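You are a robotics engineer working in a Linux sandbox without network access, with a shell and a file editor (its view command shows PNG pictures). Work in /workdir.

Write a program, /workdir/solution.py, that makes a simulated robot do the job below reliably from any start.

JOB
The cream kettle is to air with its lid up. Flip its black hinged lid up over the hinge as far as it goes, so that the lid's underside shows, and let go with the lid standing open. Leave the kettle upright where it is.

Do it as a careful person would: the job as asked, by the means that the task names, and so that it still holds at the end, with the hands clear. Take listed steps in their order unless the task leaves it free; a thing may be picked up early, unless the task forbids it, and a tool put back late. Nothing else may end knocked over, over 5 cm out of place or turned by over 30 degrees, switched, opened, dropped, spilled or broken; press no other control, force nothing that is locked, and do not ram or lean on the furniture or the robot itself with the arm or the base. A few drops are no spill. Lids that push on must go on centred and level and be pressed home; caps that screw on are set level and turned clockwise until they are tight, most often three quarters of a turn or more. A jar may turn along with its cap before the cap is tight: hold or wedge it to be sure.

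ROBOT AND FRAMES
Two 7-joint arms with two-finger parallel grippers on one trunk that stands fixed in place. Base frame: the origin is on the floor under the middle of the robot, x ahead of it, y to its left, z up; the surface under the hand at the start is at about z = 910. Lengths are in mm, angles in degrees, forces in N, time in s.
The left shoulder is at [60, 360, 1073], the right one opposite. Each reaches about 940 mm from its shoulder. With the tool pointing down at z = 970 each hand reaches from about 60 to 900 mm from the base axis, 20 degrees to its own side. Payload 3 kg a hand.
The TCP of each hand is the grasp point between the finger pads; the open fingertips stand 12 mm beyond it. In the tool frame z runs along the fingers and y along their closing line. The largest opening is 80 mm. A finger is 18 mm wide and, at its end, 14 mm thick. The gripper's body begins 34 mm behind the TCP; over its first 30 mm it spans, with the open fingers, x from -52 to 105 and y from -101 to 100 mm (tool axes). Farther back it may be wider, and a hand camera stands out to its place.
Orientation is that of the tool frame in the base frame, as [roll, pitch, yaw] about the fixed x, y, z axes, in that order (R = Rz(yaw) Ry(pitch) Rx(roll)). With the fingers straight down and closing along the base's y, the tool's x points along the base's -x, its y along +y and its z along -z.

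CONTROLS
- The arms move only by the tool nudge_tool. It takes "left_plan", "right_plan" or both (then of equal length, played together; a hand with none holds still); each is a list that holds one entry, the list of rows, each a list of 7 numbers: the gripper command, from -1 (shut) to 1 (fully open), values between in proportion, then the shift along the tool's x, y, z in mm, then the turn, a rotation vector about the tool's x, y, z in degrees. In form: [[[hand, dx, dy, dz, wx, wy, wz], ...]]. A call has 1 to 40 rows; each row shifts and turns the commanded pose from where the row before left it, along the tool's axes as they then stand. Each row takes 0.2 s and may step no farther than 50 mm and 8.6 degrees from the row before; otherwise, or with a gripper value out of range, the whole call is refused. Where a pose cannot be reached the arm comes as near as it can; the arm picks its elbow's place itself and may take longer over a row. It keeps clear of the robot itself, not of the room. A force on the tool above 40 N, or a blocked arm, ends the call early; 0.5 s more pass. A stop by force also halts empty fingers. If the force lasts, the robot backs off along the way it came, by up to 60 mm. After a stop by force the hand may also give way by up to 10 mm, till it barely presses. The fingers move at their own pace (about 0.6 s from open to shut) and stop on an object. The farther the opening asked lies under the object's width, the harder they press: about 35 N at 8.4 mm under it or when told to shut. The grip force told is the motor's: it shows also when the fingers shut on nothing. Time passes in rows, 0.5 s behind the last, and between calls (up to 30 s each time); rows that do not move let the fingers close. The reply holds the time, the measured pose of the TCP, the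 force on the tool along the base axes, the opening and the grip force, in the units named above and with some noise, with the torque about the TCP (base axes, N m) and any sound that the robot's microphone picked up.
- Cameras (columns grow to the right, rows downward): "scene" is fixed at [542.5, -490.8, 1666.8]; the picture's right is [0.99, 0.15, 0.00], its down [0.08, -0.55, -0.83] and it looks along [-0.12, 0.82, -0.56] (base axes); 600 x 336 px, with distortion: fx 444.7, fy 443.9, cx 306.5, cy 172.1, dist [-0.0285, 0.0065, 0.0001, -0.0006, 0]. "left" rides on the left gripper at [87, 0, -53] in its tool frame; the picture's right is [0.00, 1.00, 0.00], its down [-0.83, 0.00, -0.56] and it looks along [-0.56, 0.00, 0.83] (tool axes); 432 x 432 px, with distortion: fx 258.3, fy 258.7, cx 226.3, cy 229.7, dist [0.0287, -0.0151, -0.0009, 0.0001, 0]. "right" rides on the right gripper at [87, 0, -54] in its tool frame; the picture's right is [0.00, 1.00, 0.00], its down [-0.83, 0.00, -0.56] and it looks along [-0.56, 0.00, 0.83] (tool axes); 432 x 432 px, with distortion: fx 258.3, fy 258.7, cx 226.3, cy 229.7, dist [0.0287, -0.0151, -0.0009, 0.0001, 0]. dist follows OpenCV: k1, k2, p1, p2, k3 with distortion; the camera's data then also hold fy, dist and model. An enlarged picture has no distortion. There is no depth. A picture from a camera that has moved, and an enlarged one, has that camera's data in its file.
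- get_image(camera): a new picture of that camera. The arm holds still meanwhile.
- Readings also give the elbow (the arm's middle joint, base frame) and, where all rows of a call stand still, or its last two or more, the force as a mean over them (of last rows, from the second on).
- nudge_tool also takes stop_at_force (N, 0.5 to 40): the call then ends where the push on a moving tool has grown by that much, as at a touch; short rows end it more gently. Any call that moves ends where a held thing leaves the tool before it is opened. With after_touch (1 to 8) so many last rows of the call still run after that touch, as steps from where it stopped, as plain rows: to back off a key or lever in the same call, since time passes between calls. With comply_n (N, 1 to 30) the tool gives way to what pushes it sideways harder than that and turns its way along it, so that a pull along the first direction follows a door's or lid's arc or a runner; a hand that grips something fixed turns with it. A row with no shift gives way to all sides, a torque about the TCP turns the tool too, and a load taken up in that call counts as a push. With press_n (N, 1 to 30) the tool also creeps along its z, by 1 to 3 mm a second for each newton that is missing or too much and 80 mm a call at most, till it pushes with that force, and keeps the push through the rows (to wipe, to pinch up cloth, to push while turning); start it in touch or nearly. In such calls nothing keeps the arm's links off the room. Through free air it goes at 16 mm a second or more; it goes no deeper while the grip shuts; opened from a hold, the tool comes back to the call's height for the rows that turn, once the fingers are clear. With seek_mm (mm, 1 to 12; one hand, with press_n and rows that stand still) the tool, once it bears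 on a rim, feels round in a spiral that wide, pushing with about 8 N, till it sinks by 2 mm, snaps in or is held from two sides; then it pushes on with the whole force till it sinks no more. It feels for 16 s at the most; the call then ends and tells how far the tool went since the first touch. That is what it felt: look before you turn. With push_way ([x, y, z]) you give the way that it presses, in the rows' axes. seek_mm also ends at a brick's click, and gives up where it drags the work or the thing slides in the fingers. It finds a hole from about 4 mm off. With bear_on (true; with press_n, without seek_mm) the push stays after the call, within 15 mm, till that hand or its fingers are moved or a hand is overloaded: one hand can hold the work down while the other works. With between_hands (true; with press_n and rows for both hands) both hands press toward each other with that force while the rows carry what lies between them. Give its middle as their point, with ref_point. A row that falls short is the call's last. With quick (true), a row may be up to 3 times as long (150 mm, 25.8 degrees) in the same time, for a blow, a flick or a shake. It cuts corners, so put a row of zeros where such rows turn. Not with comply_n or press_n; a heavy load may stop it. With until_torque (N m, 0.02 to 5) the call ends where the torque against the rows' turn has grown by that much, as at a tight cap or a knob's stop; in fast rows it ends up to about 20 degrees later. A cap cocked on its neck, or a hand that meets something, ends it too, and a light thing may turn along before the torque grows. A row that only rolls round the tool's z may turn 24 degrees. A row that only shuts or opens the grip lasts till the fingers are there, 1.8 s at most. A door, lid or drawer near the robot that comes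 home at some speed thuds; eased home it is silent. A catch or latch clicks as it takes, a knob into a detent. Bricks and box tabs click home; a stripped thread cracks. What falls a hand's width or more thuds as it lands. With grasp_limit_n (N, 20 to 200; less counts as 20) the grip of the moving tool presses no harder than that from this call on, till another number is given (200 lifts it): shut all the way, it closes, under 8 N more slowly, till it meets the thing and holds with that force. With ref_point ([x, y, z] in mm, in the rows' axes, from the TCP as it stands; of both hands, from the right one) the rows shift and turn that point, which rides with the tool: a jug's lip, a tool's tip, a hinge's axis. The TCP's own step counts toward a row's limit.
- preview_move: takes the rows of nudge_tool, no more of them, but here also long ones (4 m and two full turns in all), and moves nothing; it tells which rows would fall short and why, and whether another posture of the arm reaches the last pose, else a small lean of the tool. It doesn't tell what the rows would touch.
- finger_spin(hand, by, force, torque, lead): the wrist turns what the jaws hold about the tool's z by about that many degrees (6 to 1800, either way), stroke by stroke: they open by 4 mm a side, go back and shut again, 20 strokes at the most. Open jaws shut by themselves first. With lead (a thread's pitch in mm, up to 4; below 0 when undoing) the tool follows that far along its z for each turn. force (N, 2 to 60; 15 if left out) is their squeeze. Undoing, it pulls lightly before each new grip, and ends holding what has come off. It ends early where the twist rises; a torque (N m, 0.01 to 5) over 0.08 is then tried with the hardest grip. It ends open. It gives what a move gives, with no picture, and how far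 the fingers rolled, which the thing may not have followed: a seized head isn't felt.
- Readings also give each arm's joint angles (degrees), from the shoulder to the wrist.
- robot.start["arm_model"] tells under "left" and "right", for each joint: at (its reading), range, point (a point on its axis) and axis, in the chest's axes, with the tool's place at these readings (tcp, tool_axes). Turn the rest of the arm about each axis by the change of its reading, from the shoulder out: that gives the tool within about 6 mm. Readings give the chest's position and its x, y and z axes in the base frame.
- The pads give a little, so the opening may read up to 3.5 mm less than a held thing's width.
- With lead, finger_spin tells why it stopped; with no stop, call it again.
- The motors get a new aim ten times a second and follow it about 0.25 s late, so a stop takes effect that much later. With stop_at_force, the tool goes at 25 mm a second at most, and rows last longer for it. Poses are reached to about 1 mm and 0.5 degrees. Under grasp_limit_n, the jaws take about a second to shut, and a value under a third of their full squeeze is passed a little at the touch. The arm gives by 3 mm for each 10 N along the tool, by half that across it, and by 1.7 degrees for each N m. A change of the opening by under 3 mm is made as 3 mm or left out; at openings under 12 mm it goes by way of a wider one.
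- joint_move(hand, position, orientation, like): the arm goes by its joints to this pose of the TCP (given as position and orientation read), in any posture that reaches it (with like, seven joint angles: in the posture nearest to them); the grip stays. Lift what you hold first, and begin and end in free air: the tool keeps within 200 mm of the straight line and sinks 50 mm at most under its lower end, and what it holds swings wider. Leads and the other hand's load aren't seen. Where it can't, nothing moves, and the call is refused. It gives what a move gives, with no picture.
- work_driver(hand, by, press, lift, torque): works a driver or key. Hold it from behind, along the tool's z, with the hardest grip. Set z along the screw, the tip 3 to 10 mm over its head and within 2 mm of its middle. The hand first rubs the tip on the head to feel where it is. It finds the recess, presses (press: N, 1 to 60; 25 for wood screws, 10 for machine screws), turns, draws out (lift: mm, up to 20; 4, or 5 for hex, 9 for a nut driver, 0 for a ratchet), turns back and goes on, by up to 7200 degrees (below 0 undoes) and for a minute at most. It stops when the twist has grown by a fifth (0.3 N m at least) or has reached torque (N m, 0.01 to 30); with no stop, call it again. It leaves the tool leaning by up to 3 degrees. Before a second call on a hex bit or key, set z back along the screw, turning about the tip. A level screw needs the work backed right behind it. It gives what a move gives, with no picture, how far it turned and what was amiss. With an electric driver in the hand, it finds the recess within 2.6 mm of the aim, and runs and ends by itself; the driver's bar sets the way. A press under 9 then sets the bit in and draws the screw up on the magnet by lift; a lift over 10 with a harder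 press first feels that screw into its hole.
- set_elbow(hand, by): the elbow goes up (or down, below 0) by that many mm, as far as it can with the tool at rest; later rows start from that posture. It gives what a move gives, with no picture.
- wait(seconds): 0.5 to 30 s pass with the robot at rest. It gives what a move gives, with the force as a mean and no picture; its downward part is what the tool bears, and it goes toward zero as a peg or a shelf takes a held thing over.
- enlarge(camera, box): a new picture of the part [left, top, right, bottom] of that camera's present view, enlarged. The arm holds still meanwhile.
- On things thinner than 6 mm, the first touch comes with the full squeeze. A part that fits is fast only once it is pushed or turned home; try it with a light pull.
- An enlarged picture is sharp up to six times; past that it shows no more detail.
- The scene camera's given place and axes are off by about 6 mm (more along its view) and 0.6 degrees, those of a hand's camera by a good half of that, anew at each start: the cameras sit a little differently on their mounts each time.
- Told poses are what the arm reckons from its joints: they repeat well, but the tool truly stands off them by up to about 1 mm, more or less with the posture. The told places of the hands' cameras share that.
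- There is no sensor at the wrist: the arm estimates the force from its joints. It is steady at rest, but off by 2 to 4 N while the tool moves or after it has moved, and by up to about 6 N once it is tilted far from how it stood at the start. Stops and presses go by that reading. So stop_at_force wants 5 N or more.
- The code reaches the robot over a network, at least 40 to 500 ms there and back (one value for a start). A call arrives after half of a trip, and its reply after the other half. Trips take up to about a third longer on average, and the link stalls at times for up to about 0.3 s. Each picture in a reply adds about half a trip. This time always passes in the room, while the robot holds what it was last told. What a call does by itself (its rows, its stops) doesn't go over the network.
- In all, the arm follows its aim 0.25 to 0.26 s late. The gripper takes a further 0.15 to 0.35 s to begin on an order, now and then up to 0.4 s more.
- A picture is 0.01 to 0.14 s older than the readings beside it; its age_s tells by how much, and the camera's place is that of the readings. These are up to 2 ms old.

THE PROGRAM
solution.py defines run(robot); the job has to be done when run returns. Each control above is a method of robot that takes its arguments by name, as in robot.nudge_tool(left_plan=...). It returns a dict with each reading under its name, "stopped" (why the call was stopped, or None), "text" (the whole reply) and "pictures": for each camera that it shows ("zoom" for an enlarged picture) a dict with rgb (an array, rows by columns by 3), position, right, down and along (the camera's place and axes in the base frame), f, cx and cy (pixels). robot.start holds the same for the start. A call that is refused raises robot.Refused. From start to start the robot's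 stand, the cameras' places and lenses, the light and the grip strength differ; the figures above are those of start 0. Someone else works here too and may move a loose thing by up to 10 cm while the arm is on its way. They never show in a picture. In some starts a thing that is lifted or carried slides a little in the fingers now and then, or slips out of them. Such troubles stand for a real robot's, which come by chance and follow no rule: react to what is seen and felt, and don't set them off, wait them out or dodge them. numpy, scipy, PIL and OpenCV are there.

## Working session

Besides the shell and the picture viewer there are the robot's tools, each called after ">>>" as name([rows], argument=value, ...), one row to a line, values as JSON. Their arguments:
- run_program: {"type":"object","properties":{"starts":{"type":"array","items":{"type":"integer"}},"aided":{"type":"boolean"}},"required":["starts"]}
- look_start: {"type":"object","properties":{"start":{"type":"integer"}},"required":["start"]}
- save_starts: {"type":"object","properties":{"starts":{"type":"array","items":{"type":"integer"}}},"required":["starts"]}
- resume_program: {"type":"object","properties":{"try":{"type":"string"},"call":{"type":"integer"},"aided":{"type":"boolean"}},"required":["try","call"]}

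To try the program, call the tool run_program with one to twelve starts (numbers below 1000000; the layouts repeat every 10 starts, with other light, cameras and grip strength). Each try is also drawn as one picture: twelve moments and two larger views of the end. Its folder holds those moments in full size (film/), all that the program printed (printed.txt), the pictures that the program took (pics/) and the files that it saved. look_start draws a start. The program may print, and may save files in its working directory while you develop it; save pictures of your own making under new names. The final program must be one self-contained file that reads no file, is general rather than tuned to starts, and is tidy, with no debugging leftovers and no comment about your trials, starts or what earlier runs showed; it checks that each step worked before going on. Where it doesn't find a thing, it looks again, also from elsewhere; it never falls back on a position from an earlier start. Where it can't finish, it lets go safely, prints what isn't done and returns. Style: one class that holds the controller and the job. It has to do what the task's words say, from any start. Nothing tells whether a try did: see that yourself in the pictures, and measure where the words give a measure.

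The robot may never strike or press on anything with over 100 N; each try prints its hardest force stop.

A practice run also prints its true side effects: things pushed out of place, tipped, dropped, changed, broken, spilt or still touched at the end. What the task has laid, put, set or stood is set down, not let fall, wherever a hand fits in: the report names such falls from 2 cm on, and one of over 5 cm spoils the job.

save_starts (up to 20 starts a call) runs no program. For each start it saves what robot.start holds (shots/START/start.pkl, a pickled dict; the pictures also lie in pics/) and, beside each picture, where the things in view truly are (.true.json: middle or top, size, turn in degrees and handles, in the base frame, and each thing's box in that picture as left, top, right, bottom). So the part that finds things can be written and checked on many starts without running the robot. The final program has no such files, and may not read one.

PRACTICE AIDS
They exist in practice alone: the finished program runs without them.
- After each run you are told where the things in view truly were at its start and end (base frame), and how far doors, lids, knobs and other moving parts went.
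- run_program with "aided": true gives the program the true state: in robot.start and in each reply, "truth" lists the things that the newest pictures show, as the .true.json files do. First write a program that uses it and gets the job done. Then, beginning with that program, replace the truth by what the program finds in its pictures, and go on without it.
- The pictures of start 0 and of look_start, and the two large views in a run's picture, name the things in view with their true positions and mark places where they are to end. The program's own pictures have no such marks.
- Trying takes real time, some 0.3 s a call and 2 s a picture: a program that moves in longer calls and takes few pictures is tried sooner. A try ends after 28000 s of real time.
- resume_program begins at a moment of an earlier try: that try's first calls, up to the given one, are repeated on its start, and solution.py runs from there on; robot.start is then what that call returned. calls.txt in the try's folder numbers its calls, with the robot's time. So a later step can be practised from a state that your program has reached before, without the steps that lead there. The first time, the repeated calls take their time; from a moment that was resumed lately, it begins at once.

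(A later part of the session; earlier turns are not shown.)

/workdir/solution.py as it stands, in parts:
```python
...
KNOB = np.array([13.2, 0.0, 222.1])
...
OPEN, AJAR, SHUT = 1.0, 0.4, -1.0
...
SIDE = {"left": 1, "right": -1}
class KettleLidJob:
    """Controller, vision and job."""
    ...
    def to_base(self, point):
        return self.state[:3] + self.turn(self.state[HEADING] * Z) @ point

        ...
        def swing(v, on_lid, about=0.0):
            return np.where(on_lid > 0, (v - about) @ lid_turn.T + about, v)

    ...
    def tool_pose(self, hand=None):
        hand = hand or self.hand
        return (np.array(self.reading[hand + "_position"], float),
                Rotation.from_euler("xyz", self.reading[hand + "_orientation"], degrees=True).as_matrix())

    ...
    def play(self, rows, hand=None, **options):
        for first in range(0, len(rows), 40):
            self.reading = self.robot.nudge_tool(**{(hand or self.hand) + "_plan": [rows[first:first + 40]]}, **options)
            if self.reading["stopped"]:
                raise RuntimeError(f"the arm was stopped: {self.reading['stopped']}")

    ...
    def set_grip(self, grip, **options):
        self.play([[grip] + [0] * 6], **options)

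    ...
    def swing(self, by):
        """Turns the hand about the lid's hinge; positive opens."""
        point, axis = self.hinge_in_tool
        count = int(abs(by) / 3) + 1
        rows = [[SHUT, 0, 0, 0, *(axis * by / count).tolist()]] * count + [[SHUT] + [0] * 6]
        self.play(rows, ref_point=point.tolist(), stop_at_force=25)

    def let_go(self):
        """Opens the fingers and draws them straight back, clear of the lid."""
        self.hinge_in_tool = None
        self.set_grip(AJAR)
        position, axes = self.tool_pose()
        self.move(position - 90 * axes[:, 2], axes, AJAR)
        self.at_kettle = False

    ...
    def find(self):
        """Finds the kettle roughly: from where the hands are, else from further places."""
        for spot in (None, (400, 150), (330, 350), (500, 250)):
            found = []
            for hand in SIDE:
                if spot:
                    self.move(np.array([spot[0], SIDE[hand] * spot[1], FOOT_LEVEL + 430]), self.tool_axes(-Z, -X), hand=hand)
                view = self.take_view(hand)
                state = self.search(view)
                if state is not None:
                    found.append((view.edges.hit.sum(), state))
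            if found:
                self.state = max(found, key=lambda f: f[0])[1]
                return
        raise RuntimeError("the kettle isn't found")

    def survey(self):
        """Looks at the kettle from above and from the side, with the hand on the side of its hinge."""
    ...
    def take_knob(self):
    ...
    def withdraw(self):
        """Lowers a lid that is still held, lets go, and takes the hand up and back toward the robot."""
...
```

>>> run_program(starts=[23,24,25,26,27,28,29,30,31,32,33,34])

```text
start 23: the program ran to its end; ended at 52 s after 23 calls; force stops 0; side effects: none; picture: runs/009_start23/film.png
truly, at the start (base frame, mm): kettle lid middle [589.0, 65.0, 1125.0], turned to -0.0 degrees (shut 0.0, open 82.0); kettle base plug middle [830.0, -190.0, 1090.0], turned -90.0 degrees; tea infuser middle [488.0, -180.0, 965.0], turned 90.0 degrees; dial middle [348.0, -200.0, 958.0], turned to 0.0 degrees (shut 0.0, open 355.0); kettle middle [588.0, 37.0, 1024.0], turned -90.0 degrees; tumbler middle [728.0, -50.0, 1706.0], turned 90.0 degrees
truly, at the end (base frame, mm): kettle lid middle [589.0, 15.0, 1182.0], turned to 82.0 degrees (shut 0.0, open 82.0); kettle middle [588.0, 37.0, 1024.0], turned -90.0 degrees; kettle switch middle [492.0, 12.0, 948.0], turned to 0.0 degrees (shut 0.0, open 14.0); dial middle [348.0, -200.0, 958.0], turned to 0.0 degrees (shut 0.0, open 355.0); tea infuser middle [488.0, -180.0, 965.0], turned 90.0 degrees; kitchen timer middle [348.0, -200.0, 927.0], turned -90.0 degrees; kettle base middle [588.0, 68.0, 921.0], turned -90.0 degrees; kettle base plug middle [830.0, -190.0, 1090.0], turned -90.0 degrees
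truly, parts that move: kettle lid turns from 0 (shut) to 82 (open) degrees: -0 at the start, -0 to 82 on the way, 82 at the end; dial turns from 0 (shut) to 355 (open) degrees: 0 at the start, 0 to 0 on the way, 0 at the end; kettle switch turns from 0 (shut) to 14 (open) degrees: 0 at the start, 0 to 0 on the way, 0 at the end; top left counter drawer slides from 0 (shut) to 475 (open) mm: 0 at the start, 0 to 0 on the way, 0 at the end
Done: the kettle's lid stands open at its stop and the hands are clear.
 0.79/0.48 lid0.0(0.66,79) 0.68/0.53 0.68/0.60 0.67/0.56 0.51/0.57 F0[1.8, 2.2, 0.6] swing82 F[-1.8, 3.0, 2.4] w22.9 lid82.0(0.37,112) lid82.0(0.75,96) [587.6, 68.3, 925.7, 90.0, 0.0, -1.5, -0.7, -0.0, -0.0, 0.1, -0.3]

start 24: the program ran to its end; ended at 46 s after 23 calls; force stops 0; side effects: none; picture: runs/009_start24/film.png
truly, at the start (base frame, mm): kettle lid middle [589.0, 15.0, 1125.0], turned to -0.0 degrees (shut 0.0, open 82.0); kettle middle [588.0, -13.0, 1024.0], turned -90.0 degrees; kettle base plug middle [830.0, -240.0, 1090.0], turned -90.0 degrees; tea infuser middle [488.0, -230.0, 965.0], turned 90.0 degrees; kettle switch middle [491.0, -37.0, 948.0], turned to 0.0 degrees (shut 0.0, open 14.0); dial middle [348.0, -250.0, 958.0], turned to 0.0 degrees (shut 0.0, open 355.0); tumbler middle [728.0, -100.0, 1706.0], turned 90.0 degrees; tumbler middle [728.0, 60.0, 1706.0], turned 90.0 degrees; kitchen timer middle [348.0, -250.0, 927.0], turned -90.0 degrees
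truly, at the end (base frame, mm): kettle lid middle [589.0, -35.0, 1182.0], turned to 82.0 degrees (shut 0.0, open 82.0); kettle middle [588.0, -13.0, 1024.0], turned -90.0 degrees; kettle switch middle [491.0, -37.0, 948.0], turned to 0.0 degrees (shut 0.0, open 14.0); dial middle [348.0, -250.0, 958.0], turned to 0.0 degrees (shut 0.0, open 355.0); tea infuser middle [488.0, -230.0, 965.0], turned 90.0 degrees; kitchen timer middle [348.0, -250.0, 927.0], turned -90.0 degrees; kettle base middle [588.0, 18.0, 921.0], turned -90.0 degrees; kettle base plug middle [830.0, -240.0, 1090.0], turned -90.0 degrees
truly, parts that move: kettle lid turns from 0 (shut) to 82 (open) degrees: -0 at the start, -0 to 82 on the way, 82 at the end; kettle switch turns from 0 (shut) to 14 (open) degrees: 0 at the start, 0 to 0 on the way, 0 at the end; dial turns from 0 (shut) to 355 (open) degrees: 0 at the start, 0 to 0 on the way, 0 at the end
Done: the kettle's lid stands open at its stop and the hands are clear.
 0.78/0.53 lid0.0(0.69,79) 0.69/0.60 0.69/0.63 0.72/0.64 0.52/0.62 F0[1.1, 0.2, 0.1] swing82 F[-0.3, 2.6, 2.1] w23.0 lid82.0(0.38,110) lid82.0(0.76,96) [588.1, 18.2, 926.5, 90.0, 0.0, -0.5, 1.6, -6.1, -0.1, -0.1, 0.0]

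start 25: the program ran to its end; ended at 44 s after 23 calls; force stops 0; side effects: none; picture: runs/009_start25/film.png
truly, at the start (base frame, mm): kettle lid middle [589.0, -35.0, 1125.0], turned to -0.0 degrees (shut 0.0, open 82.0)
truly, at the end (base frame, mm): kettle lid middle [589.0, -85.0, 1182.0], turned to 82.0 degrees (shut 0.0, open 82.0); kettle middle [588.0, -64.0, 1024.0], turned -90.0 degrees; kettle switch middle [492.0, -88.0, 948.0], turned to 0.0 degrees (shut 0.0, open 14.0); dial middle [348.0, -300.0, 958.0], turned to 0.0 degrees (shut 0.0, open 355.0); tea infuser middle [488.0, -280.0, 965.0], turned 90.0 degrees; kitchen timer middle [348.0, -300.0, 927.0], turned -90.0 degrees; kettle base middle [588.0, -32.0, 921.0], turned -90.0 degrees; kettle base plug middle [830.0, -290.0, 1090.0], turned -90.0 degrees
truly, parts that move: kettle lid turns from 0 (shut) to 82 (open) degrees: -0 at the start, -0 to 82 on the way, 82 at the end; kettle switch turns from 0 (shut) to 14 (open) degrees: 0 at the start, 0 to 0 on the way, 0 at the end; dial turns from 0 (shut) to 355 (open) degrees: 0 at the start, 0 to 0 on the way, 0 at the end
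Done: the kettle's lid stands open at its stop and the hands are clear.
 0.78/0.49 lid0.0(0.66,79) 0.67/0.53 0.69/0.55 0.73/0.59 0.51/0.56 F0[-1.1, -0.2, 0.4] swing82 F[2.1, 4.3, -4.9] w23.1 lid82.0(0.34,112) lid82.0(0.79,96) [587.9, -32.3, 927.3, 90.1, 0.0, 3.3, 1.6, 6.3, 0.3, 0.1, -0.1]

start 26: the program ran to its end; ended at 43 s after 23 calls; force stops 0; side effects: none; picture: runs/009_start26/film.png
truly, at the start (base frame, mm): kettle lid middle [589.0, 65.0, 1125.0], turned to -0.0 degrees (shut 0.0, open 82.0); tumbler middle [728.0, 110.0, 1706.0], turned 90.0 degrees; tumbler middle [728.0, -50.0, 1706.0], turned 90.0 degrees
truly, at the end (base frame, mm): kettle lid middle [589.0, 15.0, 1182.0], turned to 82.0 degrees (shut 0.0, open 82.0); kettle middle [588.0, 37.0, 1024.0], turned -90.0 degrees; kettle switch middle [492.0, 13.0, 948.0], turned to 0.0 degrees (shut 0.0, open 14.0); dial middle [348.0, -200.0, 958.0], turned to 0.0 degrees (shut 0.0, open 355.0); tea infuser middle [488.0, -180.0, 965.0], turned 90.0 degrees; kitchen timer middle [348.0, -200.0, 927.0], turned -90.0 degrees; kettle base middle [588.0, 68.0, 921.0], turned -90.0 degrees; kettle base plug middle [830.0, -190.0, 1090.0], turned -90.0 degrees
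truly, parts that move: kettle lid turns from 0 (shut) to 82 (open) degrees: -0 at the start, -0 to 82 on the way, 82 at the end; kettle switch turns from 0 (shut) to 14 (open) degrees: 0 at the start, 0 to 0 on the way, 0 at the end; dial turns from 0 (shut) to 355 (open) degrees: 0 at the start, 0 to 0 on the way, 0 at the end; top left counter drawer slides from 0 (shut) to 475 (open) mm: 0 at the start, 0 to 0 on the way, 0 at the end
Done: the kettle's lid stands open at its stop and the hands are clear.
 0.79/0.56 lid0.0(0.65,79) 0.70/0.61 0.65/0.63 0.70/0.65 0.55/0.60 F0[-0.3, 2.1, 4.9] swing82 F[1.9, 1.7, -0.2] w23.1 lid81.0(0.31,108) lid82.0(0.78,96) [587.8, 68.4, 925.4, 90.0, 0.0, -0.8, 2.5, -4.0, -0.1, 0.3, 0.2]

start 27: the program ran to its end; ended at 45 s after 23 calls; force stops 0; side effects: none; picture: runs/009_start27/film.png
truly, at the start (base frame, mm): kettle lid middle [589.0, 15.0, 1125.0], turned to -0.0 degrees (shut 0.0, open 82.0)
truly, at the end (base frame, mm): kettle lid middle [588.0, -35.0, 1182.0], turned to 81.8 degrees (shut 0.0, open 82.0); kettle middle [588.0, -13.0, 1024.0], turned -90.0 degrees; kettle switch middle [491.0, -37.0, 948.0], turned to 0.0 degrees (shut 0.0, open 14.0); dial middle [348.0, -250.0, 958.0], turned to 0.0 degrees (shut 0.0, open 355.0); tea infuser middle [488.0, -230.0, 965.0], turned 90.0 degrees; kitchen timer middle [348.0, -250.0, 927.0], turned -90.0 degrees; kettle base middle [588.0, 18.0, 921.0], turned -90.0 degrees; kettle base plug middle [830.0, -240.0, 1090.0], turned -90.0 degrees
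truly, parts that move: kettle lid turns from 0 (shut) to 82 (open) degrees: -0 at the start, -0 to 82 on the way, 81.8 at the end; kettle switch turns from 0 (shut) to 14 (open) degrees: 0 at the start, 0 to 0 on the way, 0 at the end; dial turns from 0 (shut) to 355 (open) degrees: 0 at the start, 0 to 0 on the way, 0 at the end
Done: the kettle's lid stands open at its stop and the hands are clear.
 0.79/0.56 lid0.0(0.63,79) 0.69/0.61 0.70/0.64 0.69/0.58 0.51/0.63 F0[0.2, -0.2, 1.9] swing82 F[0.7, 3.5, -1.4] w23.0 lid82.0(0.35,112) lid83.0(0.80,96) [587.4, 17.7, 925.9, 90.2, -0.0, -2.4, 2.1, 6.3, 0.2, 0.3, -0.3]

start 28: the program ran to its end; ended at 45 s after 23 calls; force stops 0; side effects: none; picture: runs/009_start28/film.png
truly, at the start (base frame, mm): kettle lid middle [589.0, -35.0, 1125.0], turned to -0.0 degrees (shut 0.0, open 82.0)
truly, at the end (base frame, mm): kettle lid middle [588.0, -85.0, 1182.0], turned to 81.9 degrees (shut 0.0, open 82.0); kettle middle [588.0, -64.0, 1024.0], turned -90.0 degrees; kettle switch middle [491.0, -88.0, 948.0], turned to 0.0 degrees (shut 0.0, open 14.0); dial middle [348.0, -300.0, 958.0], turned to 0.0 degrees (shut 0.0, open 355.0); tea infuser middle [488.0, -280.0, 965.0], turned 90.0 degrees; kitchen timer middle [348.0, -300.0, 927.0], turned -90.0 degrees; kettle base middle [588.0, -32.0, 921.0], turned -90.0 degrees; kettle base plug middle [830.0, -290.0, 1090.0], turned -90.0 degrees
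truly, parts that move: kettle lid turns from 0 (shut) to 82 (open) degrees: -0 at the start, -0 to 81.9 on the way, 81.9 at the end; kettle switch turns from 0 (shut) to 14 (open) degrees: 0 at the start, 0 to 0 on the way, 0 at the end; dial turns from 0 (shut) to 355 (open) degrees: 0 at the start, 0 to 0 on the way, 0 at the end
Done: the kettle's lid stands open at its stop and the hands are clear.
 0.75/0.59 lid0.0(0.67,79) 0.66/0.63 0.64/0.71 0.64/0.68 0.51/0.68 F0[3.8, 1.4, 1.3] swing82 F[3.7, -0.1, -2.6] w23.2 lid82.0(0.32,110) lid82.0(0.72,96) [587.2, -31.8, 926.3, 89.9, -0.0, -0.1, 3.9, 3.1, -0.1, 0.2, 0.2]

start 29: the program ran to its end; ended at 44 s after 23 calls; force stops 0; side effects: none; picture: runs/009_start29/film.png
truly, at the start (base frame, mm): kettle lid middle [589.0, 65.0, 1125.0], turned to -0.0 degrees (shut 0.0, open 82.0)
truly, at the end (base frame, mm): kettle lid middle [588.0, 15.0, 1182.0], turned to 82.0 degrees (shut 0.0, open 82.0); kettle middle [588.0, 36.0, 1024.0], turned -90.0 degrees; kettle switch middle [491.0, 12.0, 948.0], turned to 0.0 degrees (shut 0.0, open 14.0); dial middle [348.0, -200.0, 958.0], turned to 0.0 degrees (shut 0.0, open 355.0); tea infuser middle [488.0, -180.0, 965.0], turned 90.0 degrees; kitchen timer middle [348.0, -200.0, 927.0], turned -90.0 degrees; kettle base middle [588.0, 68.0, 921.0], turned -90.0 degrees; kettle base plug middle [830.0, -190.0, 1090.0], turned -90.0 degrees
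truly, parts that move: kettle lid turns from 0 (shut) to 82 (open) degrees: -0 at the start, -0 to 82 on the way, 82 at the end; kettle switch turns from 0 (shut) to 14 (open) degrees: 0 at the start, 0 to 0 on the way, 0 at the end; dial turns from 0 (shut) to 355 (open) degrees: 0 at the start, 0 to 0 on the way, 0 at the end
Done: the kettle's lid stands open at its stop and the hands are clear.
 0.78/0.51 lid0.0(0.64,79) 0.69/0.57 0.65/0.59 0.68/0.55 0.50/0.59 F0[0.3, -0.7, 0.5] swing82 F[1.2, 1.3, 2.3] w23.1 lid82.0(0.34,110) lid83.0(0.74,98) [588.0, 67.9, 926.4, 89.8, -0.0, -0.5, -0.1, -3.7, -0.4, 0.3, 0.1]

start 30: the program ran to its end; ended at 47 s after 23 calls; force stops 0; side effects: none; picture: runs/009_start30/film.png
truly, at the start (base frame, mm): kettle lid middle [589.0, 65.0, 1125.0], turned to -0.0 degrees (shut 0.0, open 82.0); kettle middle [588.0, 37.0, 1024.0], turned -90.0 degrees; dial middle [348.0, -200.0, 958.0], turned to 0.0 degrees (shut 0.0, open 355.0)
truly, at the end (base frame, mm): kettle lid middle [589.0, 15.0, 1182.0], turned to 81.9 degrees (shut 0.0, open 82.0); kettle middle [588.0, 37.0, 1024.0], turned -90.0 degrees; kettle switch middle [492.0, 13.0, 948.0], turned to 0.0 degrees (shut 0.0, open 14.0); dial middle [348.0, -200.0, 958.0], turned to 0.0 degrees (shut 0.0, open 355.0); tea infuser middle [488.0, -180.0, 965.0], turned 90.0 degrees; kitchen timer middle [348.0, -200.0, 927.0], turned -90.0 degrees; kettle base middle [588.0, 68.0, 921.0], turned -90.0 degrees; kettle base plug middle [830.0, -190.0, 1090.0], turned -90.0 degrees
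truly, parts that move: kettle lid turns from 0 (shut) to 82 (open) degrees: -0 at the start, -0 to 82 on the way, 81.9 at the end; dial turns from 0 (shut) to 355 (open) degrees: 0 at the start, 0 to 0 on the way, 0 at the end; kettle switch turns from 0 (shut) to 14 (open) degrees: 0 at the start, 0 to 0 on the way, 0 at the end
Done: the kettle's lid stands open at its stop and the hands are clear.
 0.78/0.47 lid0.0(0.61,79) 0.70/0.52 0.69/0.64 0.72/0.64 0.57/0.68 F0[1.1, -2.3, 1.6] swing82 F[0.4, -0.2, -0.2] w23.0 lid82.0(0.38,108) lid83.0(0.81,96) [587.8, 68.4, 925.8, 89.9, 0.0, -1.8, 4.7, -3.5, -0.2, 0.1, -0.3]

start 31: the program ran to its end; ended at 49 s after 23 calls; force stops 0; side effects: none; picture: runs/009_start31/film.png
truly, at the start (base frame, mm): kettle lid middle [589.0, 15.0, 1125.0], turned to -0.0 degrees (shut 0.0, open 82.0)
truly, at the end (base frame, mm): kettle lid middle [588.0, -35.0, 1182.0], turned to 82.0 degrees (shut 0.0, open 82.0); kettle middle [588.0, -14.0, 1024.0], turned -90.0 degrees; kettle switch middle [491.0, -37.0, 948.0], turned to 0.0 degrees (shut 0.0, open 14.0); dial middle [348.0, -250.0, 958.0], turned to 0.0 degrees (shut 0.0, open 355.0); tea infuser middle [488.0, -230.0, 965.0], turned 90.0 degrees; kitchen timer middle [348.0, -250.0, 927.0], turned -90.0 degrees; kettle base middle [588.0, 18.0, 921.0], turned -90.0 degrees; kettle base plug middle [830.0, -240.0, 1090.0], turned -90.0 degrees
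truly, parts that move: kettle lid turns from 0 (shut) to 82 (open) degrees: -0 at the start, -0 to 82 on the way, 82 at the end; kettle switch turns from 0 (shut) to 14 (open) degrees: 0 at the start, 0 to 0 on the way, 0 at the end; dial turns from 0 (shut) to 355 (open) degrees: 0 at the start, 0 to 0 on the way, 0 at the end
Done: the kettle's lid stands open at its stop and the hands are clear.
 0.77/0.52 lid0.0(0.62,79) 0.70/0.59 0.67/0.63 0.69/0.64 0.51/0.60 F0[2.3, 1.4, 4.1] swing82 F[-2.0, 2.9, -2.1] w22.9 lid83.0(0.31,112) lid82.0(0.78,96) [587.9, 17.3, 926.9, 90.0, 0.0, 1.8, 2.3, 1.5, 0.2, -0.1, -0.3]

start 32: the program ran to its end; ended at 48 s after 23 calls; force stops 0; side effects: none; picture: runs/009_start32/film.png
truly, at the start (base frame, mm): kettle lid middle [589.0, -35.0, 1125.0], turned to -0.0 degrees (shut 0.0, open 82.0); kettle middle [588.0, -63.0, 1024.0], turned -90.0 degrees; dial middle [348.0, -300.0, 958.0], turned to 0.0 degrees (shut 0.0, open 355.0); kettle switch middle [491.0, -87.0, 948.0], turned to 0.0 degrees (shut 0.0, open 14.0); tumbler middle [728.0, -150.0, 1706.0], turned 90.0 degrees; tea infuser middle [488.0, -280.0, 965.0], turned 90.0 degrees
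truly, at the end (base frame, mm): kettle lid middle [590.0, -86.0, 1182.0], turned to 82.0 degrees (shut 0.0, open 82.0); kettle middle [589.0, -64.0, 1024.0], turned -90.0 degrees; kettle switch middle [493.0, -89.0, 948.0], turned to 0.0 degrees (shut 0.0, open 14.0); dial middle [348.0, -300.0, 958.0], turned to 0.0 degrees (shut 0.0, open 355.0); tea infuser middle [488.0, -280.0, 965.0], turned 90.0 degrees; kitchen timer middle [348.0, -300.0, 927.0], turned -90.0 degrees; kettle base middle [588.0, -32.0, 921.0], turned -90.0 degrees; kettle base plug middle [830.0, -290.0, 1090.0], turned -90.0 degrees
truly, parts that move: kettle lid turns from 0 (shut) to 82 (open) degrees: -0 at the start, -0 to 82 on the way, 82 at the end; dial turns from 0 (shut) to 355 (open) degrees: 0 at the start, 0 to 0 on the way, 0 at the end; kettle switch turns from 0 (shut) to 14 (open) degrees: 0 at the start, 0 to 0 on the way, 0 at the end
Done: the kettle's lid stands open at its stop and the hands are clear.
 0.77/0.53 lid0.0(0.65,79) 0.68/0.56 0.70/0.58 0.73/0.58 0.56/0.62 F0[-2.0, 0.3, -0.8] swing82 F[2.0, -1.1, -6.0] w22.8 lid83.0(0.26,112) lid82.0(0.74,96) [588.6, -32.3, 928.0, 89.9, 0.0, 0.6, 0.3, -5.1, -0.0, 0.1, -0.1]

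start 33: the program ran to its end; ended at 58 s after 23 calls; force stops 0; side effects: none; picture: runs/009_start33/film.png
truly, at the start (base frame, mm): kettle lid middle [589.0, 65.0, 1125.0], turned to -0.0 degrees (shut 0.0, open 82.0); kettle middle [588.0, 37.0, 1024.0], turned -90.0 degrees; dial middle [348.0, -200.0, 958.0], turned to 0.0 degrees (shut 0.0, open 355.0); tea infuser middle [488.0, -180.0, 965.0], turned 90.0 degrees; kettle switch middle [491.0, 13.0, 948.0], turned to 0.0 degrees (shut 0.0, open 14.0); kettle base plug middle [830.0, -190.0, 1090.0], turned -90.0 degrees; tumbler middle [728.0, -50.0, 1706.0], turned 90.0 degrees; kitchen timer middle [348.0, -200.0, 927.0], turned -90.0 degrees
truly, at the end (base frame, mm): kettle lid middle [589.0, 15.0, 1182.0], turned to 81.9 degrees (shut 0.0, open 82.0); kettle middle [588.0, 37.0, 1024.0], turned -90.0 degrees; kettle switch middle [492.0, 12.0, 948.0], turned to 0.0 degrees (shut 0.0, open 14.0); dial middle [348.0, -200.0, 958.0], turned to 0.0 degrees (shut 0.0, open 355.0); tea infuser middle [488.0, -180.0, 965.0], turned 90.0 degrees; kitchen timer middle [348.0, -200.0, 927.0], turned -90.0 degrees; kettle base middle [588.0, 68.0, 921.0], turned -90.0 degrees; kettle base plug middle [830.0, -190.0, 1090.0], turned -90.0 degrees
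truly, parts that move: kettle lid turns from 0 (shut) to 82 (open) degrees: -0 at the start, -0 to 81.9 on the way, 81.9 at the end; dial turns from 0 (shut) to 355 (open) degrees: 0 at the start, 0 to 0 on the way, 0 at the end; kettle switch turns from 0 (shut) to 14 (open) degrees: 0 at the start, 0 to 0 on the way, 0 at the end
Done: the kettle's lid stands open at its stop and the hands are clear.
 0.78/0.51 lid0.0(0.63,79) 0.66/0.45 0.72/0.47 0.71/0.48 0.54/0.47 F0[2.3, 0.8, 1.0] swing82 F[1.9, -0.3, -2.4] w23.0 lid82.0(0.38,112) lid82.0(0.80,96) [587.4, 67.3, 926.0, 90.1, -0.0, 1.8, 0.6, 3.4, 0.3, -0.1, 0.1]

start 34: the program ran to its end; ended at 52 s after 23 calls; force stops 0; side effects: none; picture: runs/009_start34/film.png
truly, at the start (base frame, mm): kettle lid middle [589.0, 15.0, 1125.0], turned to -0.0 degrees (shut 0.0, open 82.0); kettle base plug middle [830.0, -240.0, 1090.0], turned -90.0 degrees; tea infuser middle [488.0, -230.0, 965.0], turned 90.0 degrees; kettle middle [588.0, -13.0, 1024.0], turned -90.0 degrees; dial middle [348.0, -250.0, 958.0], turned to 0.0 degrees (shut 0.0, open 355.0); kettle switch middle [491.0, -37.0, 948.0], turned to 0.0 degrees (shut 0.0, open 14.0)
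truly, at the end (base frame, mm): kettle lid middle [589.0, -35.0, 1182.0], turned to 81.9 degrees (shut 0.0, open 82.0); kettle middle [588.0, -13.0, 1024.0], turned -90.0 degrees; kettle switch middle [492.0, -38.0, 948.0], turned to 0.0 degrees (shut 0.0, open 14.0); dial middle [348.0, -250.0, 958.0], turned to 0.0 degrees (shut 0.0, open 355.0); tea infuser middle [488.0, -230.0, 965.0], turned 90.0 degrees; kitchen timer middle [348.0, -250.0, 927.0], turned -90.0 degrees; kettle base middle [588.0, 18.0, 921.0], turned -90.0 degrees; kettle base plug middle [830.0, -240.0, 1090.0], turned -90.0 degrees
truly, parts that move: kettle lid turns from 0 (shut) to 82 (open) degrees: -0 at the start, -0 to 81.9 on the way, 81.9 at the end; dial turns from 0 (shut) to 355 (open) degrees: 0 at the start, 0 to 0 on the way, 0 at the end; kettle switch turns from 0 (shut) to 14 (open) degrees: 0 at the start, 0 to 0 on the way, 0 at the end
Done: the kettle's lid stands open at its stop and the hands are clear.
 0.78/0.55 lid0.0(0.62,79) 0.72/0.59 0.71/0.63 0.70/0.62 0.52/0.59 F0[-0.9, -0.2, -0.4] swing82 F[0.9, -1.4, -3.1] w22.9 lid82.0(0.35,112) lid82.0(0.77,96) [588.4, 17.8, 926.2, 90.0, -0.0, -0.6, -0.5, -3.2, 0.1, 0.1, 0.1]
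```

```bash
cd /workdir; python3 - <<'E'
s=open('sol_v1.py').read()
s=s.replace('''            for hand in SIDE:
                if spot:''','''            for hand in sorted(SIDE, key=lambda h: SIDE[h] * self.tool_pose(h)[0][1]):
                if spot:''')
open('sol_v2.py','w').write(s)
E
cat > fault_tail.py <<'E'

class Fault(KettleLidJob):
    mode=None; used=0
    def raise_lid(s):
        if s.mode=='slip' and not s.used:
            s.used=1; s.swing(40); s.set_grip(AJAR); s.robot.wait(seconds=1); s.set_grip(SHUT); s.swing(42); s.swing=lambda by:None
            try: super().raise_lid()
            finally: del s.swing
        elif s.mode=='stop' and not s.used:
            s.used=1; s.swing(50); raise RuntimeError('injected stop')
        elif s.mode=='short' and not s.used:
            s.used=1; real=s.swing; calls=[]
            def sw(by): calls.append(by); real(by-9 if len(calls)==1 else by)
            s.swing=sw; super().raise_lid(); del s.swing; print('swings',calls)
        else: super().raise_lid()
    def lid_stands_open(s):
        if s.mode=='check' and not s.used: s.used=1; return False
        return super().lid_stands_open()
    def search(s,v):
        if s.mode=='find' and s.used<6: s.used+=1; return None
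        return super().search(v)
def twist(robot,ang):
    j=KettleLidJob(robot); j.survey(); j.take_knob(); j.set_grip(SHUT,grasp_limit_n=200)
    p,A=j.tool_pose(); ref=A.T@(j.to_base(KNOB*Z)-p); ax=A.T@Z; n=int(abs(ang)/4)+1
    j.play([[SHUT,0,0,0,*(ax*ang/n).tolist()]]*n,ref_point=ref.tolist()); j.let_go(); j.withdraw()
    print('twisted',[(t['centre'],t['yaw']) for t in robot.get_image(camera='right')['truth'] if t['name']=='kettle'])
    return j.reading
def run(robot):
    key=round(robot.start['left_position'][0]*10)
    mode={4999:'slip',4611:'stop',4729:'check',4492:'find',4935:'short',5488:30,3730:-30,5362:-150,4496:-80}[key]; print('MODE',mode)
    j=Fault(robot); j.mode=mode
    if not isinstance(mode,str): j.reading=twist(robot,mode)
    j.run(); print(j.hand,np.round(j.state,1).tolist())
E
cat sol_v2.py fault_tail.py > solution.py
```

```text
(no output)
```

>>> run_program(starts=[0,1,2,3,4,5,6,7,8], aided=true)

```text
start 0: the program ran to its end; ended at 89 s after 46 calls; force stops 0; side effects: none; picture: runs/010_start0/film.png
truly, at the start (base frame, mm): kettle lid middle [589.0, 65.0, 1125.0], turned to -0.0 degrees (shut 0.0, open 82.0); dial middle [348.0, -200.0, 958.0], turned to 0.0 degrees (shut 0.0, open 355.0); tea infuser middle [488.0, -180.0, 965.0], turned 90.0 degrees; kettle middle [588.0, 37.0, 1024.0], turned -90.0 degrees; kettle switch middle [491.0, 13.0, 948.0], turned to 0.0 degrees (shut 0.0, open 14.0); kitchen timer middle [348.0, -200.0, 927.0], turned -90.0 degrees; kettle base plug middle [830.0, -190.0, 1090.0], turned -90.0 degrees
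truly, at the end (base frame, mm): kettle lid middle [590.0, 15.0, 1182.0], turned to 81.8 degrees (shut 0.0, open 82.0); kettle middle [589.0, 37.0, 1024.0], turned -90.0 degrees; kettle switch middle [492.0, 13.0, 948.0], turned to 0.0 degrees (shut 0.0, open 14.0); dial middle [348.0, -200.0, 958.0], turned to 0.0 degrees (shut 0.0, open 355.0); tea infuser middle [488.0, -180.0, 965.0], turned 90.0 degrees; kitchen timer middle [348.0, -200.0, 927.0], turned -90.0 degrees; kettle base middle [588.0, 68.0, 921.0], turned -90.0 degrees; kettle base plug middle [830.0, -190.0, 1090.0], turned -90.0 degrees
truly, parts that move: kettle lid turns from 0 (shut) to 82 (open) degrees: -0 at the start, -0 to 81.8 on the way, 81.8 at the end; dial turns from 0 (shut) to 355 (open) degrees: 0 at the start, 0 to 0 on the way, 0 at the end; kettle switch turns from 0 (shut) to 14 (open) degrees: 0 at the start, 0 to 0 on the way, 0 at the end
MODE slip
Setback: the knob slipped out of the fingers.
Done: the kettle's lid stands open at its stop and the hands are clear.
right [588.7, 68.1, 926.2, 89.7, 0.0, 1.1, 0.5, 0.1, -0.3, 0.0, 0.0]

start 1: the program ran to its end; ended at 90 s after 43 calls; force stops 0; side effects: none; picture: runs/010_start1/film.png
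truly, at the start (base frame, mm): kettle lid middle [589.0, 15.0, 1125.0], turned to -0.0 degrees (shut 0.0, open 82.0); kettle middle [588.0, -13.0, 1024.0], turned -90.0 degrees; dial middle [348.0, -250.0, 958.0], turned to 0.0 degrees (shut 0.0, open 355.0); kettle switch middle [491.0, -37.0, 948.0], turned to 0.0 degrees (shut 0.0, open 14.0); tea infuser middle [488.0, -230.0, 965.0], turned 90.0 degrees
truly, at the end (base frame, mm): kettle lid middle [588.0, -35.0, 1182.0], turned to 82.0 degrees (shut 0.0, open 82.0); kettle middle [587.0, -13.0, 1024.0], turned -90.0 degrees; kettle switch middle [491.0, -37.0, 948.0], turned to 0.0 degrees (shut 0.0, open 14.0); dial middle [348.0, -250.0, 958.0], turned to 0.0 degrees (shut 0.0, open 355.0); tea infuser middle [488.0, -230.0, 965.0], turned 90.0 degrees; kitchen timer middle [348.0, -250.0, 927.0], turned -90.0 degrees; kettle base middle [588.0, 18.0, 921.0], turned -90.0 degrees; kettle base plug middle [830.0, -240.0, 1090.0], turned -90.0 degrees
truly, parts that move: kettle lid turns from 0 (shut) to 82 (open) degrees: -0 at the start, -0 to 82 on the way, 82 at the end; dial turns from 0 (shut) to 355 (open) degrees: 0 at the start, 0 to 0 on the way, 0 at the end; kettle switch turns from 0 (shut) to 14 (open) degrees: 0 at the start, 0 to 0 on the way, 0 at the end
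MODE stop
Setback: injected stop.
Done: the kettle's lid stands open at its stop and the hands are clear.
right [586.9, 18.0, 926.5, 90.3, -0.0, 0.1, -0.6, 3.7, -0.1, -0.3, 0.1]

start 2: the program ran to its end; ended at 64 s after 29 calls; force stops 0; side effects: none; picture: runs/010_start2/film.png
truly, at the start (base frame, mm): kettle lid middle [589.0, -35.0, 1125.0], turned to -0.0 degrees (shut 0.0, open 82.0); kettle middle [588.0, -63.0, 1024.0], turned -90.0 degrees
truly, at the end (base frame, mm): kettle lid middle [589.0, -85.0, 1182.0], turned to 81.8 degrees (shut 0.0, open 82.0); kettle middle [588.0, -63.0, 1024.0], turned -90.0 degrees; kettle switch middle [492.0, -88.0, 948.0], turned to 0.0 degrees (shut 0.0, open 14.0); kettle base middle [588.0, -32.0, 921.0], turned -90.0 degrees; dial middle [348.0, -300.0, 958.0], turned to 0.0 degrees (shut 0.0, open 355.0); tea infuser middle [488.0, -280.0, 965.0], turned 90.0 degrees
truly, parts that move: kettle lid turns from 0 (shut) to 82 (open) degrees: -0 at the start, -0 to 81.8 on the way, 81.8 at the end; kettle switch turns from 0 (shut) to 14 (open) degrees: 0 at the start, 0 to 0 on the way, 0 at the end; dial turns from 0 (shut) to 355 (open) degrees: 0 at the start, 0 to 0 on the way, 0 at the end
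MODE check
Setback: the lid isn't seen standing open.
Done: the kettle's lid stands open at its stop and the hands are clear.
right [587.7, -29.5, 925.8, 90.3, 82.0, -0.0, 4.1, 5.9, -0.2, 0.1, -0.0]

start 3: the program ran to its end; ended at 67 s after 35 calls; force stops 0; side effects: none; picture: runs/010_start3/film.png
truly, at the start (base frame, mm): kettle lid middle [589.0, 65.0, 1125.0], turned to -0.0 degrees (shut 0.0, open 82.0); dial middle [348.0, -200.0, 958.0], turned to 0.0 degrees (shut 0.0, open 355.0)
truly, at the end (base frame, mm): kettle lid middle [589.0, 14.0, 1182.0], turned to 81.8 degrees (shut 0.0, open 82.0); kettle middle [589.0, 36.0, 1024.0], turned -90.0 degrees; kettle switch middle [492.0, 11.0, 948.0], turned to 0.0 degrees (shut 0.0, open 14.0); dial middle [348.0, -200.0, 958.0], turned to 0.0 degrees (shut 0.0, open 355.0); tea infuser middle [488.0, -180.0, 965.0], turned 90.0 degrees; kitchen timer middle [348.0, -200.0, 927.0], turned -90.0 degrees; kettle base middle [588.0, 68.0, 921.0], turned -90.0 degrees; kettle base plug middle [830.0, -190.0, 1090.0], turned -90.0 degrees
truly, parts that move: kettle lid turns from 0 (shut) to 82 (open) degrees: -0 at the start, -0 to 81.9 on the way, 81.8 at the end; dial turns from 0 (shut) to 355 (open) degrees: 0 at the start, 0 to 0 on the way, 0 at the end; kettle switch turns from 0 (shut) to 14 (open) degrees: 0 at the start, 0 to 0 on the way, 0 at the end
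MODE find
Done: the kettle's lid stands open at its stop and the hands are clear.
right [587.4, 67.8, 926.2, 89.9, -0.0, -0.8, 5.4, -0.0, -0.2, 0.1, -0.4]

start 4: the program ran to its end; ended at 47 s after 26 calls; force stops 0; side effects: none; picture: runs/010_start4/film.png
truly, at the start (base frame, mm): kettle lid middle [589.0, 15.0, 1125.0], turned to -0.0 degrees (shut 0.0, open 82.0); canister middle [728.0, -320.0, 1727.0], turned -90.0 degrees
truly, at the end (base frame, mm): kettle lid middle [589.0, -35.0, 1182.0], turned to 82.0 degrees (shut 0.0, open 82.0); kettle middle [588.0, -13.0, 1024.0], turned -90.0 degrees; kettle switch middle [492.0, -38.0, 948.0], turned to 0.0 degrees (shut 0.0, open 14.0); dial middle [348.0, -250.0, 958.0], turned to 0.0 degrees (shut 0.0, open 355.0); tea infuser middle [488.0, -230.0, 965.0], turned 90.0 degrees; kitchen timer middle [348.0, -250.0, 927.0], turned -90.0 degrees; kettle base middle [588.0, 18.0, 921.0], turned -90.0 degrees; kettle base plug middle [830.0, -240.0, 1090.0], turned -90.0 degrees
truly, parts that move: kettle lid turns from 0 (shut) to 82 (open) degrees: -0 at the start, -0 to 82 on the way, 82 at the end; kettle switch turns from 0 (shut) to 14 (open) degrees: 0 at the start, 0 to 0 on the way, 0 at the end; dial turns from 0 (shut) to 355 (open) degrees: 0 at the start, 0 to 0 on the way, 0 at the end
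MODE short
swings [82.0, 5, np.float64(4.0)]
Done: the kettle's lid stands open at its stop and the hands are clear.
right [588.2, 17.8, 926.5, 89.9, -0.0, -2.9, 2.8, -5.5, 0.3, -0.1, -0.1]

start 5: the program ran to its end; ended at 77 s after 44 calls; force stops 0; side effects: none; picture: runs/010_start5/film.png
truly, at the start (base frame, mm): kettle lid middle [589.0, -35.0, 1125.0], turned to -0.0 degrees (shut 0.0, open 82.0); kettle middle [588.0, -63.0, 1024.0], turned -90.0 degrees; kettle base plug middle [830.0, -290.0, 1090.0], turned -90.0 degrees; tea infuser middle [488.0, -280.0, 965.0], turned 90.0 degrees; kettle switch middle [491.0, -87.0, 948.0], turned to 0.0 degrees (shut 0.0, open 14.0)
truly, at the end (base frame, mm): kettle lid middle [590.0, -82.0, 1182.0], turned to 82.0 degrees (shut 0.0, open 82.0); kettle middle [587.0, -61.0, 1024.0], turned -84.0 degrees; kettle switch middle [493.0, -94.0, 948.0], turned to 0.0 degrees (shut 0.0, open 14.0); dial middle [348.0, -300.0, 958.0], turned to 0.0 degrees (shut 0.0, open 355.0); tea infuser middle [488.0, -280.0, 965.0], turned 90.0 degrees; kitchen timer middle [348.0, -300.0, 927.0], turned -90.0 degrees; kettle base middle [588.0, -32.0, 921.0], turned -90.0 degrees; kettle base plug middle [830.0, -290.0, 1090.0], turned -90.0 degrees
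truly, parts that move: kettle lid turns from 0 (shut) to 82 (open) degrees: -0 at the start, -0 to 82 on the way, 82 at the end; kettle switch turns from 0 (shut) to 14 (open) degrees: 0 at the start, 0 to 0 on the way, 0 at the end; dial turns from 0 (shut) to 355 (open) degrees: 0 at the start, 0 to 0 on the way, 0 at the end
MODE 30
twisted [([586.0, -60.0, 1024.0], -85.0)]
Done: the kettle's lid stands open at its stop and the hands are clear.
right [583.5, -29.6, 926.4, 95.4, 0.0, -1.3, -1.5, -6.7, 0.1, -0.4, -0.1]

start 6: the program crashed; ended at 40 s after 20 calls; force stops 0; side effects: kettle lid was not taken as far as it goes; picture: runs/010_start6/film.png
truly, at the start (base frame, mm): kettle lid middle [589.0, 65.0, 1125.0], turned to -0.0 degrees (shut 0.0, open 82.0)
truly, at the end (base frame, mm): kettle lid middle [592.0, 62.0, 1125.0], turned to -0.0 degrees (shut 0.0, open 82.0); kettle middle [589.0, 34.0, 1024.0], turned -96.0 degrees; kettle base middle [588.0, 68.0, 921.0], turned -90.0 degrees; kettle switch middle [491.0, 19.0, 948.0], turned to 0.0 degrees (shut 0.0, open 14.0); kettle base cord middle [772.0, -103.0, 939.0]; tea infuser middle [488.0, -180.0, 965.0], turned 90.0 degrees; kettle base plug middle [830.0, -190.0, 1090.0], turned -90.0 degrees; dial middle [348.0, -200.0, 958.0], turned to 0.0 degrees (shut 0.0, open 355.0); kitchen timer middle [348.0, -200.0, 927.0], turned -90.0 degrees
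truly, parts that move: kettle lid turns from 0 (shut) to 82 (open) degrees: -0 at the start, -0 to -0 on the way, -0 at the end; kettle switch turns from 0 (shut) to 14 (open) degrees: 0 at the start, 0 to 0 on the way, 0 at the end; dial turns from 0 (shut) to 355 (open) degrees: 0 at the start, 0 to 0 on the way, 0 at the end
MODE -30
Traceback (most recent call last):
  File "solution.py", line 521, in run
    if not isinstance(mode,str): j.reading=twist(robot,mode)
                                           ~~~~~^^^^^^^^^^^^
  File "solution.py", line 514, in twist
    j.play([[SHUT,0,0,0,*(ax*ang/n).tolist()]]*n,ref_point=ref.tolist()); j.let_go(); j.withdraw()
                                                                          ~~~~~~~~^^
  File "solution.py", line 358, in let_go
    self.move(position - 90 * axes[:, 2], axes, AJAR)
    ~~~~~~~~~^^^^^^^^^^^^^^^^^^^^^^^^^^^^^^^^^^^^^^^^
  File "solution.py", line 334, in move
    raise RuntimeError("the arm fell short of its pose")
RuntimeError: the arm fell short of its pose

start 7: the program crashed; ended at 33 s after 20 calls; force stops 0; side effects: kettle lid was not taken as far as it goes; picture: runs/010_start7/film.png
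truly, at the start (base frame, mm): kettle lid middle [589.0, 15.0, 1125.0], turned to -0.0 degrees (shut 0.0, open 82.0); kettle middle [588.0, -13.0, 1024.0], turned -90.0 degrees
truly, at the end (base frame, mm): kettle lid middle [593.0, 16.0, 1125.0], turned to -0.0 degrees (shut 0.0, open 82.0); kettle middle [589.0, -12.0, 1024.0], turned -97.0 degrees; kettle switch middle [491.0, -25.0, 948.0], turned to 0.0 degrees (shut 0.0, open 14.0); kettle base middle [588.0, 18.0, 921.0], turned -90.0 degrees; kettle base cord middle [773.0, -152.0, 939.0]; tea infuser middle [488.0, -230.0, 965.0], turned 90.0 degrees; kettle base plug middle [830.0, -240.0, 1090.0], turned -90.0 degrees; dial middle [348.0, -250.0, 958.0], turned to 0.0 degrees (shut 0.0, open 355.0)
truly, parts that move: kettle lid turns from 0 (shut) to 82 (open) degrees: -0 at the start, -0 to 0.4 on the way, -0 at the end; kettle switch turns from 0 (shut) to 14 (open) degrees: 0 at the start, 0 to 0 on the way, 0 at the end; dial turns from 0 (shut) to 355 (open) degrees: 0 at the start, 0 to 0 on the way, 0 at the end
MODE -150
Traceback (most recent call last):
  File "solution.py", line 521, in run
    if not isinstance(mode,str): j.reading=twist(robot,mode)
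                                           ~~~~~^^^^^^^^^^^^
  File "solution.py", line 514, in twist
    j.play([[SHUT,0,0,0,*(ax*ang/n).tolist()]]*n,ref_point=ref.tolist()); j.let_go(); j.withdraw()
                                                                          ~~~~~~~~^^
  File "solution.py", line 358, in let_go
    self.move(position - 90 * axes[:, 2], axes, AJAR)
    ~~~~~~~~~^^^^^^^^^^^^^^^^^^^^^^^^^^^^^^^^^^^^^^^^
  File "solution.py", line 334, in move
    raise RuntimeError("the arm fell short of its pose")
RuntimeError: the arm fell short of its pose

start 8: the program crashed; ended at 33 s after 20 calls; force stops 0; side effects: kettle lid was not taken as far as it goes; picture: runs/010_start8/film.png
truly, at the start (base frame, mm): kettle lid middle [589.0, -35.0, 1125.0], turned to -0.0 degrees (shut 0.0, open 82.0); kettle middle [588.0, -63.0, 1024.0], turned -90.0 degrees
truly, at the end (base frame, mm): kettle lid middle [593.0, -33.0, 1125.0], turned to -0.0 degrees (shut 0.0, open 82.0); kettle middle [589.0, -60.0, 1024.0], turned -96.0 degrees; kettle base middle [588.0, -32.0, 921.0], turned -90.0 degrees; kettle switch middle [491.0, -74.0, 948.0], turned to 0.0 degrees (shut 0.0, open 14.0); kettle base cord middle [773.0, -203.0, 939.0]; dial middle [348.0, -300.0, 958.0], turned to 0.0 degrees (shut 0.0, open 355.0)
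truly, parts that move: kettle lid turns from 0 (shut) to 82 (open) degrees: -0 at the start, -0 to 0.1 on the way, -0 at the end; kettle switch turns from 0 (shut) to 14 (open) degrees: 0 at the start, 0 to 0 on the way, 0 at the end; dial turns from 0 (shut) to 355 (open) degrees: 0 at the start, 0 to 0 on the way, 0 at the end
MODE -80
Traceback (most recent call last):
  File "solution.py", line 521, in run
    if not isinstance(mode,str): j.reading=twist(robot,mode)
                                           ~~~~~^^^^^^^^^^^^
  File "solution.py", line 514, in twist
    j.play([[SHUT,0,0,0,*(ax*ang/n).tolist()]]*n,ref_point=ref.tolist()); j.let_go(); j.withdraw()
                                                                          ~~~~~~~~^^
  File "solution.py", line 358, in let_go
    self.move(position - 90 * axes[:, 2], axes, AJAR)
    ~~~~~~~~~^^^^^^^^^^^^^^^^^^^^^^^^^^^^^^^^^^^^^^^^
  File "solution.py", line 334, in move
    raise RuntimeError("the arm fell short of its pose")
RuntimeError: the arm fell short of its pose
```

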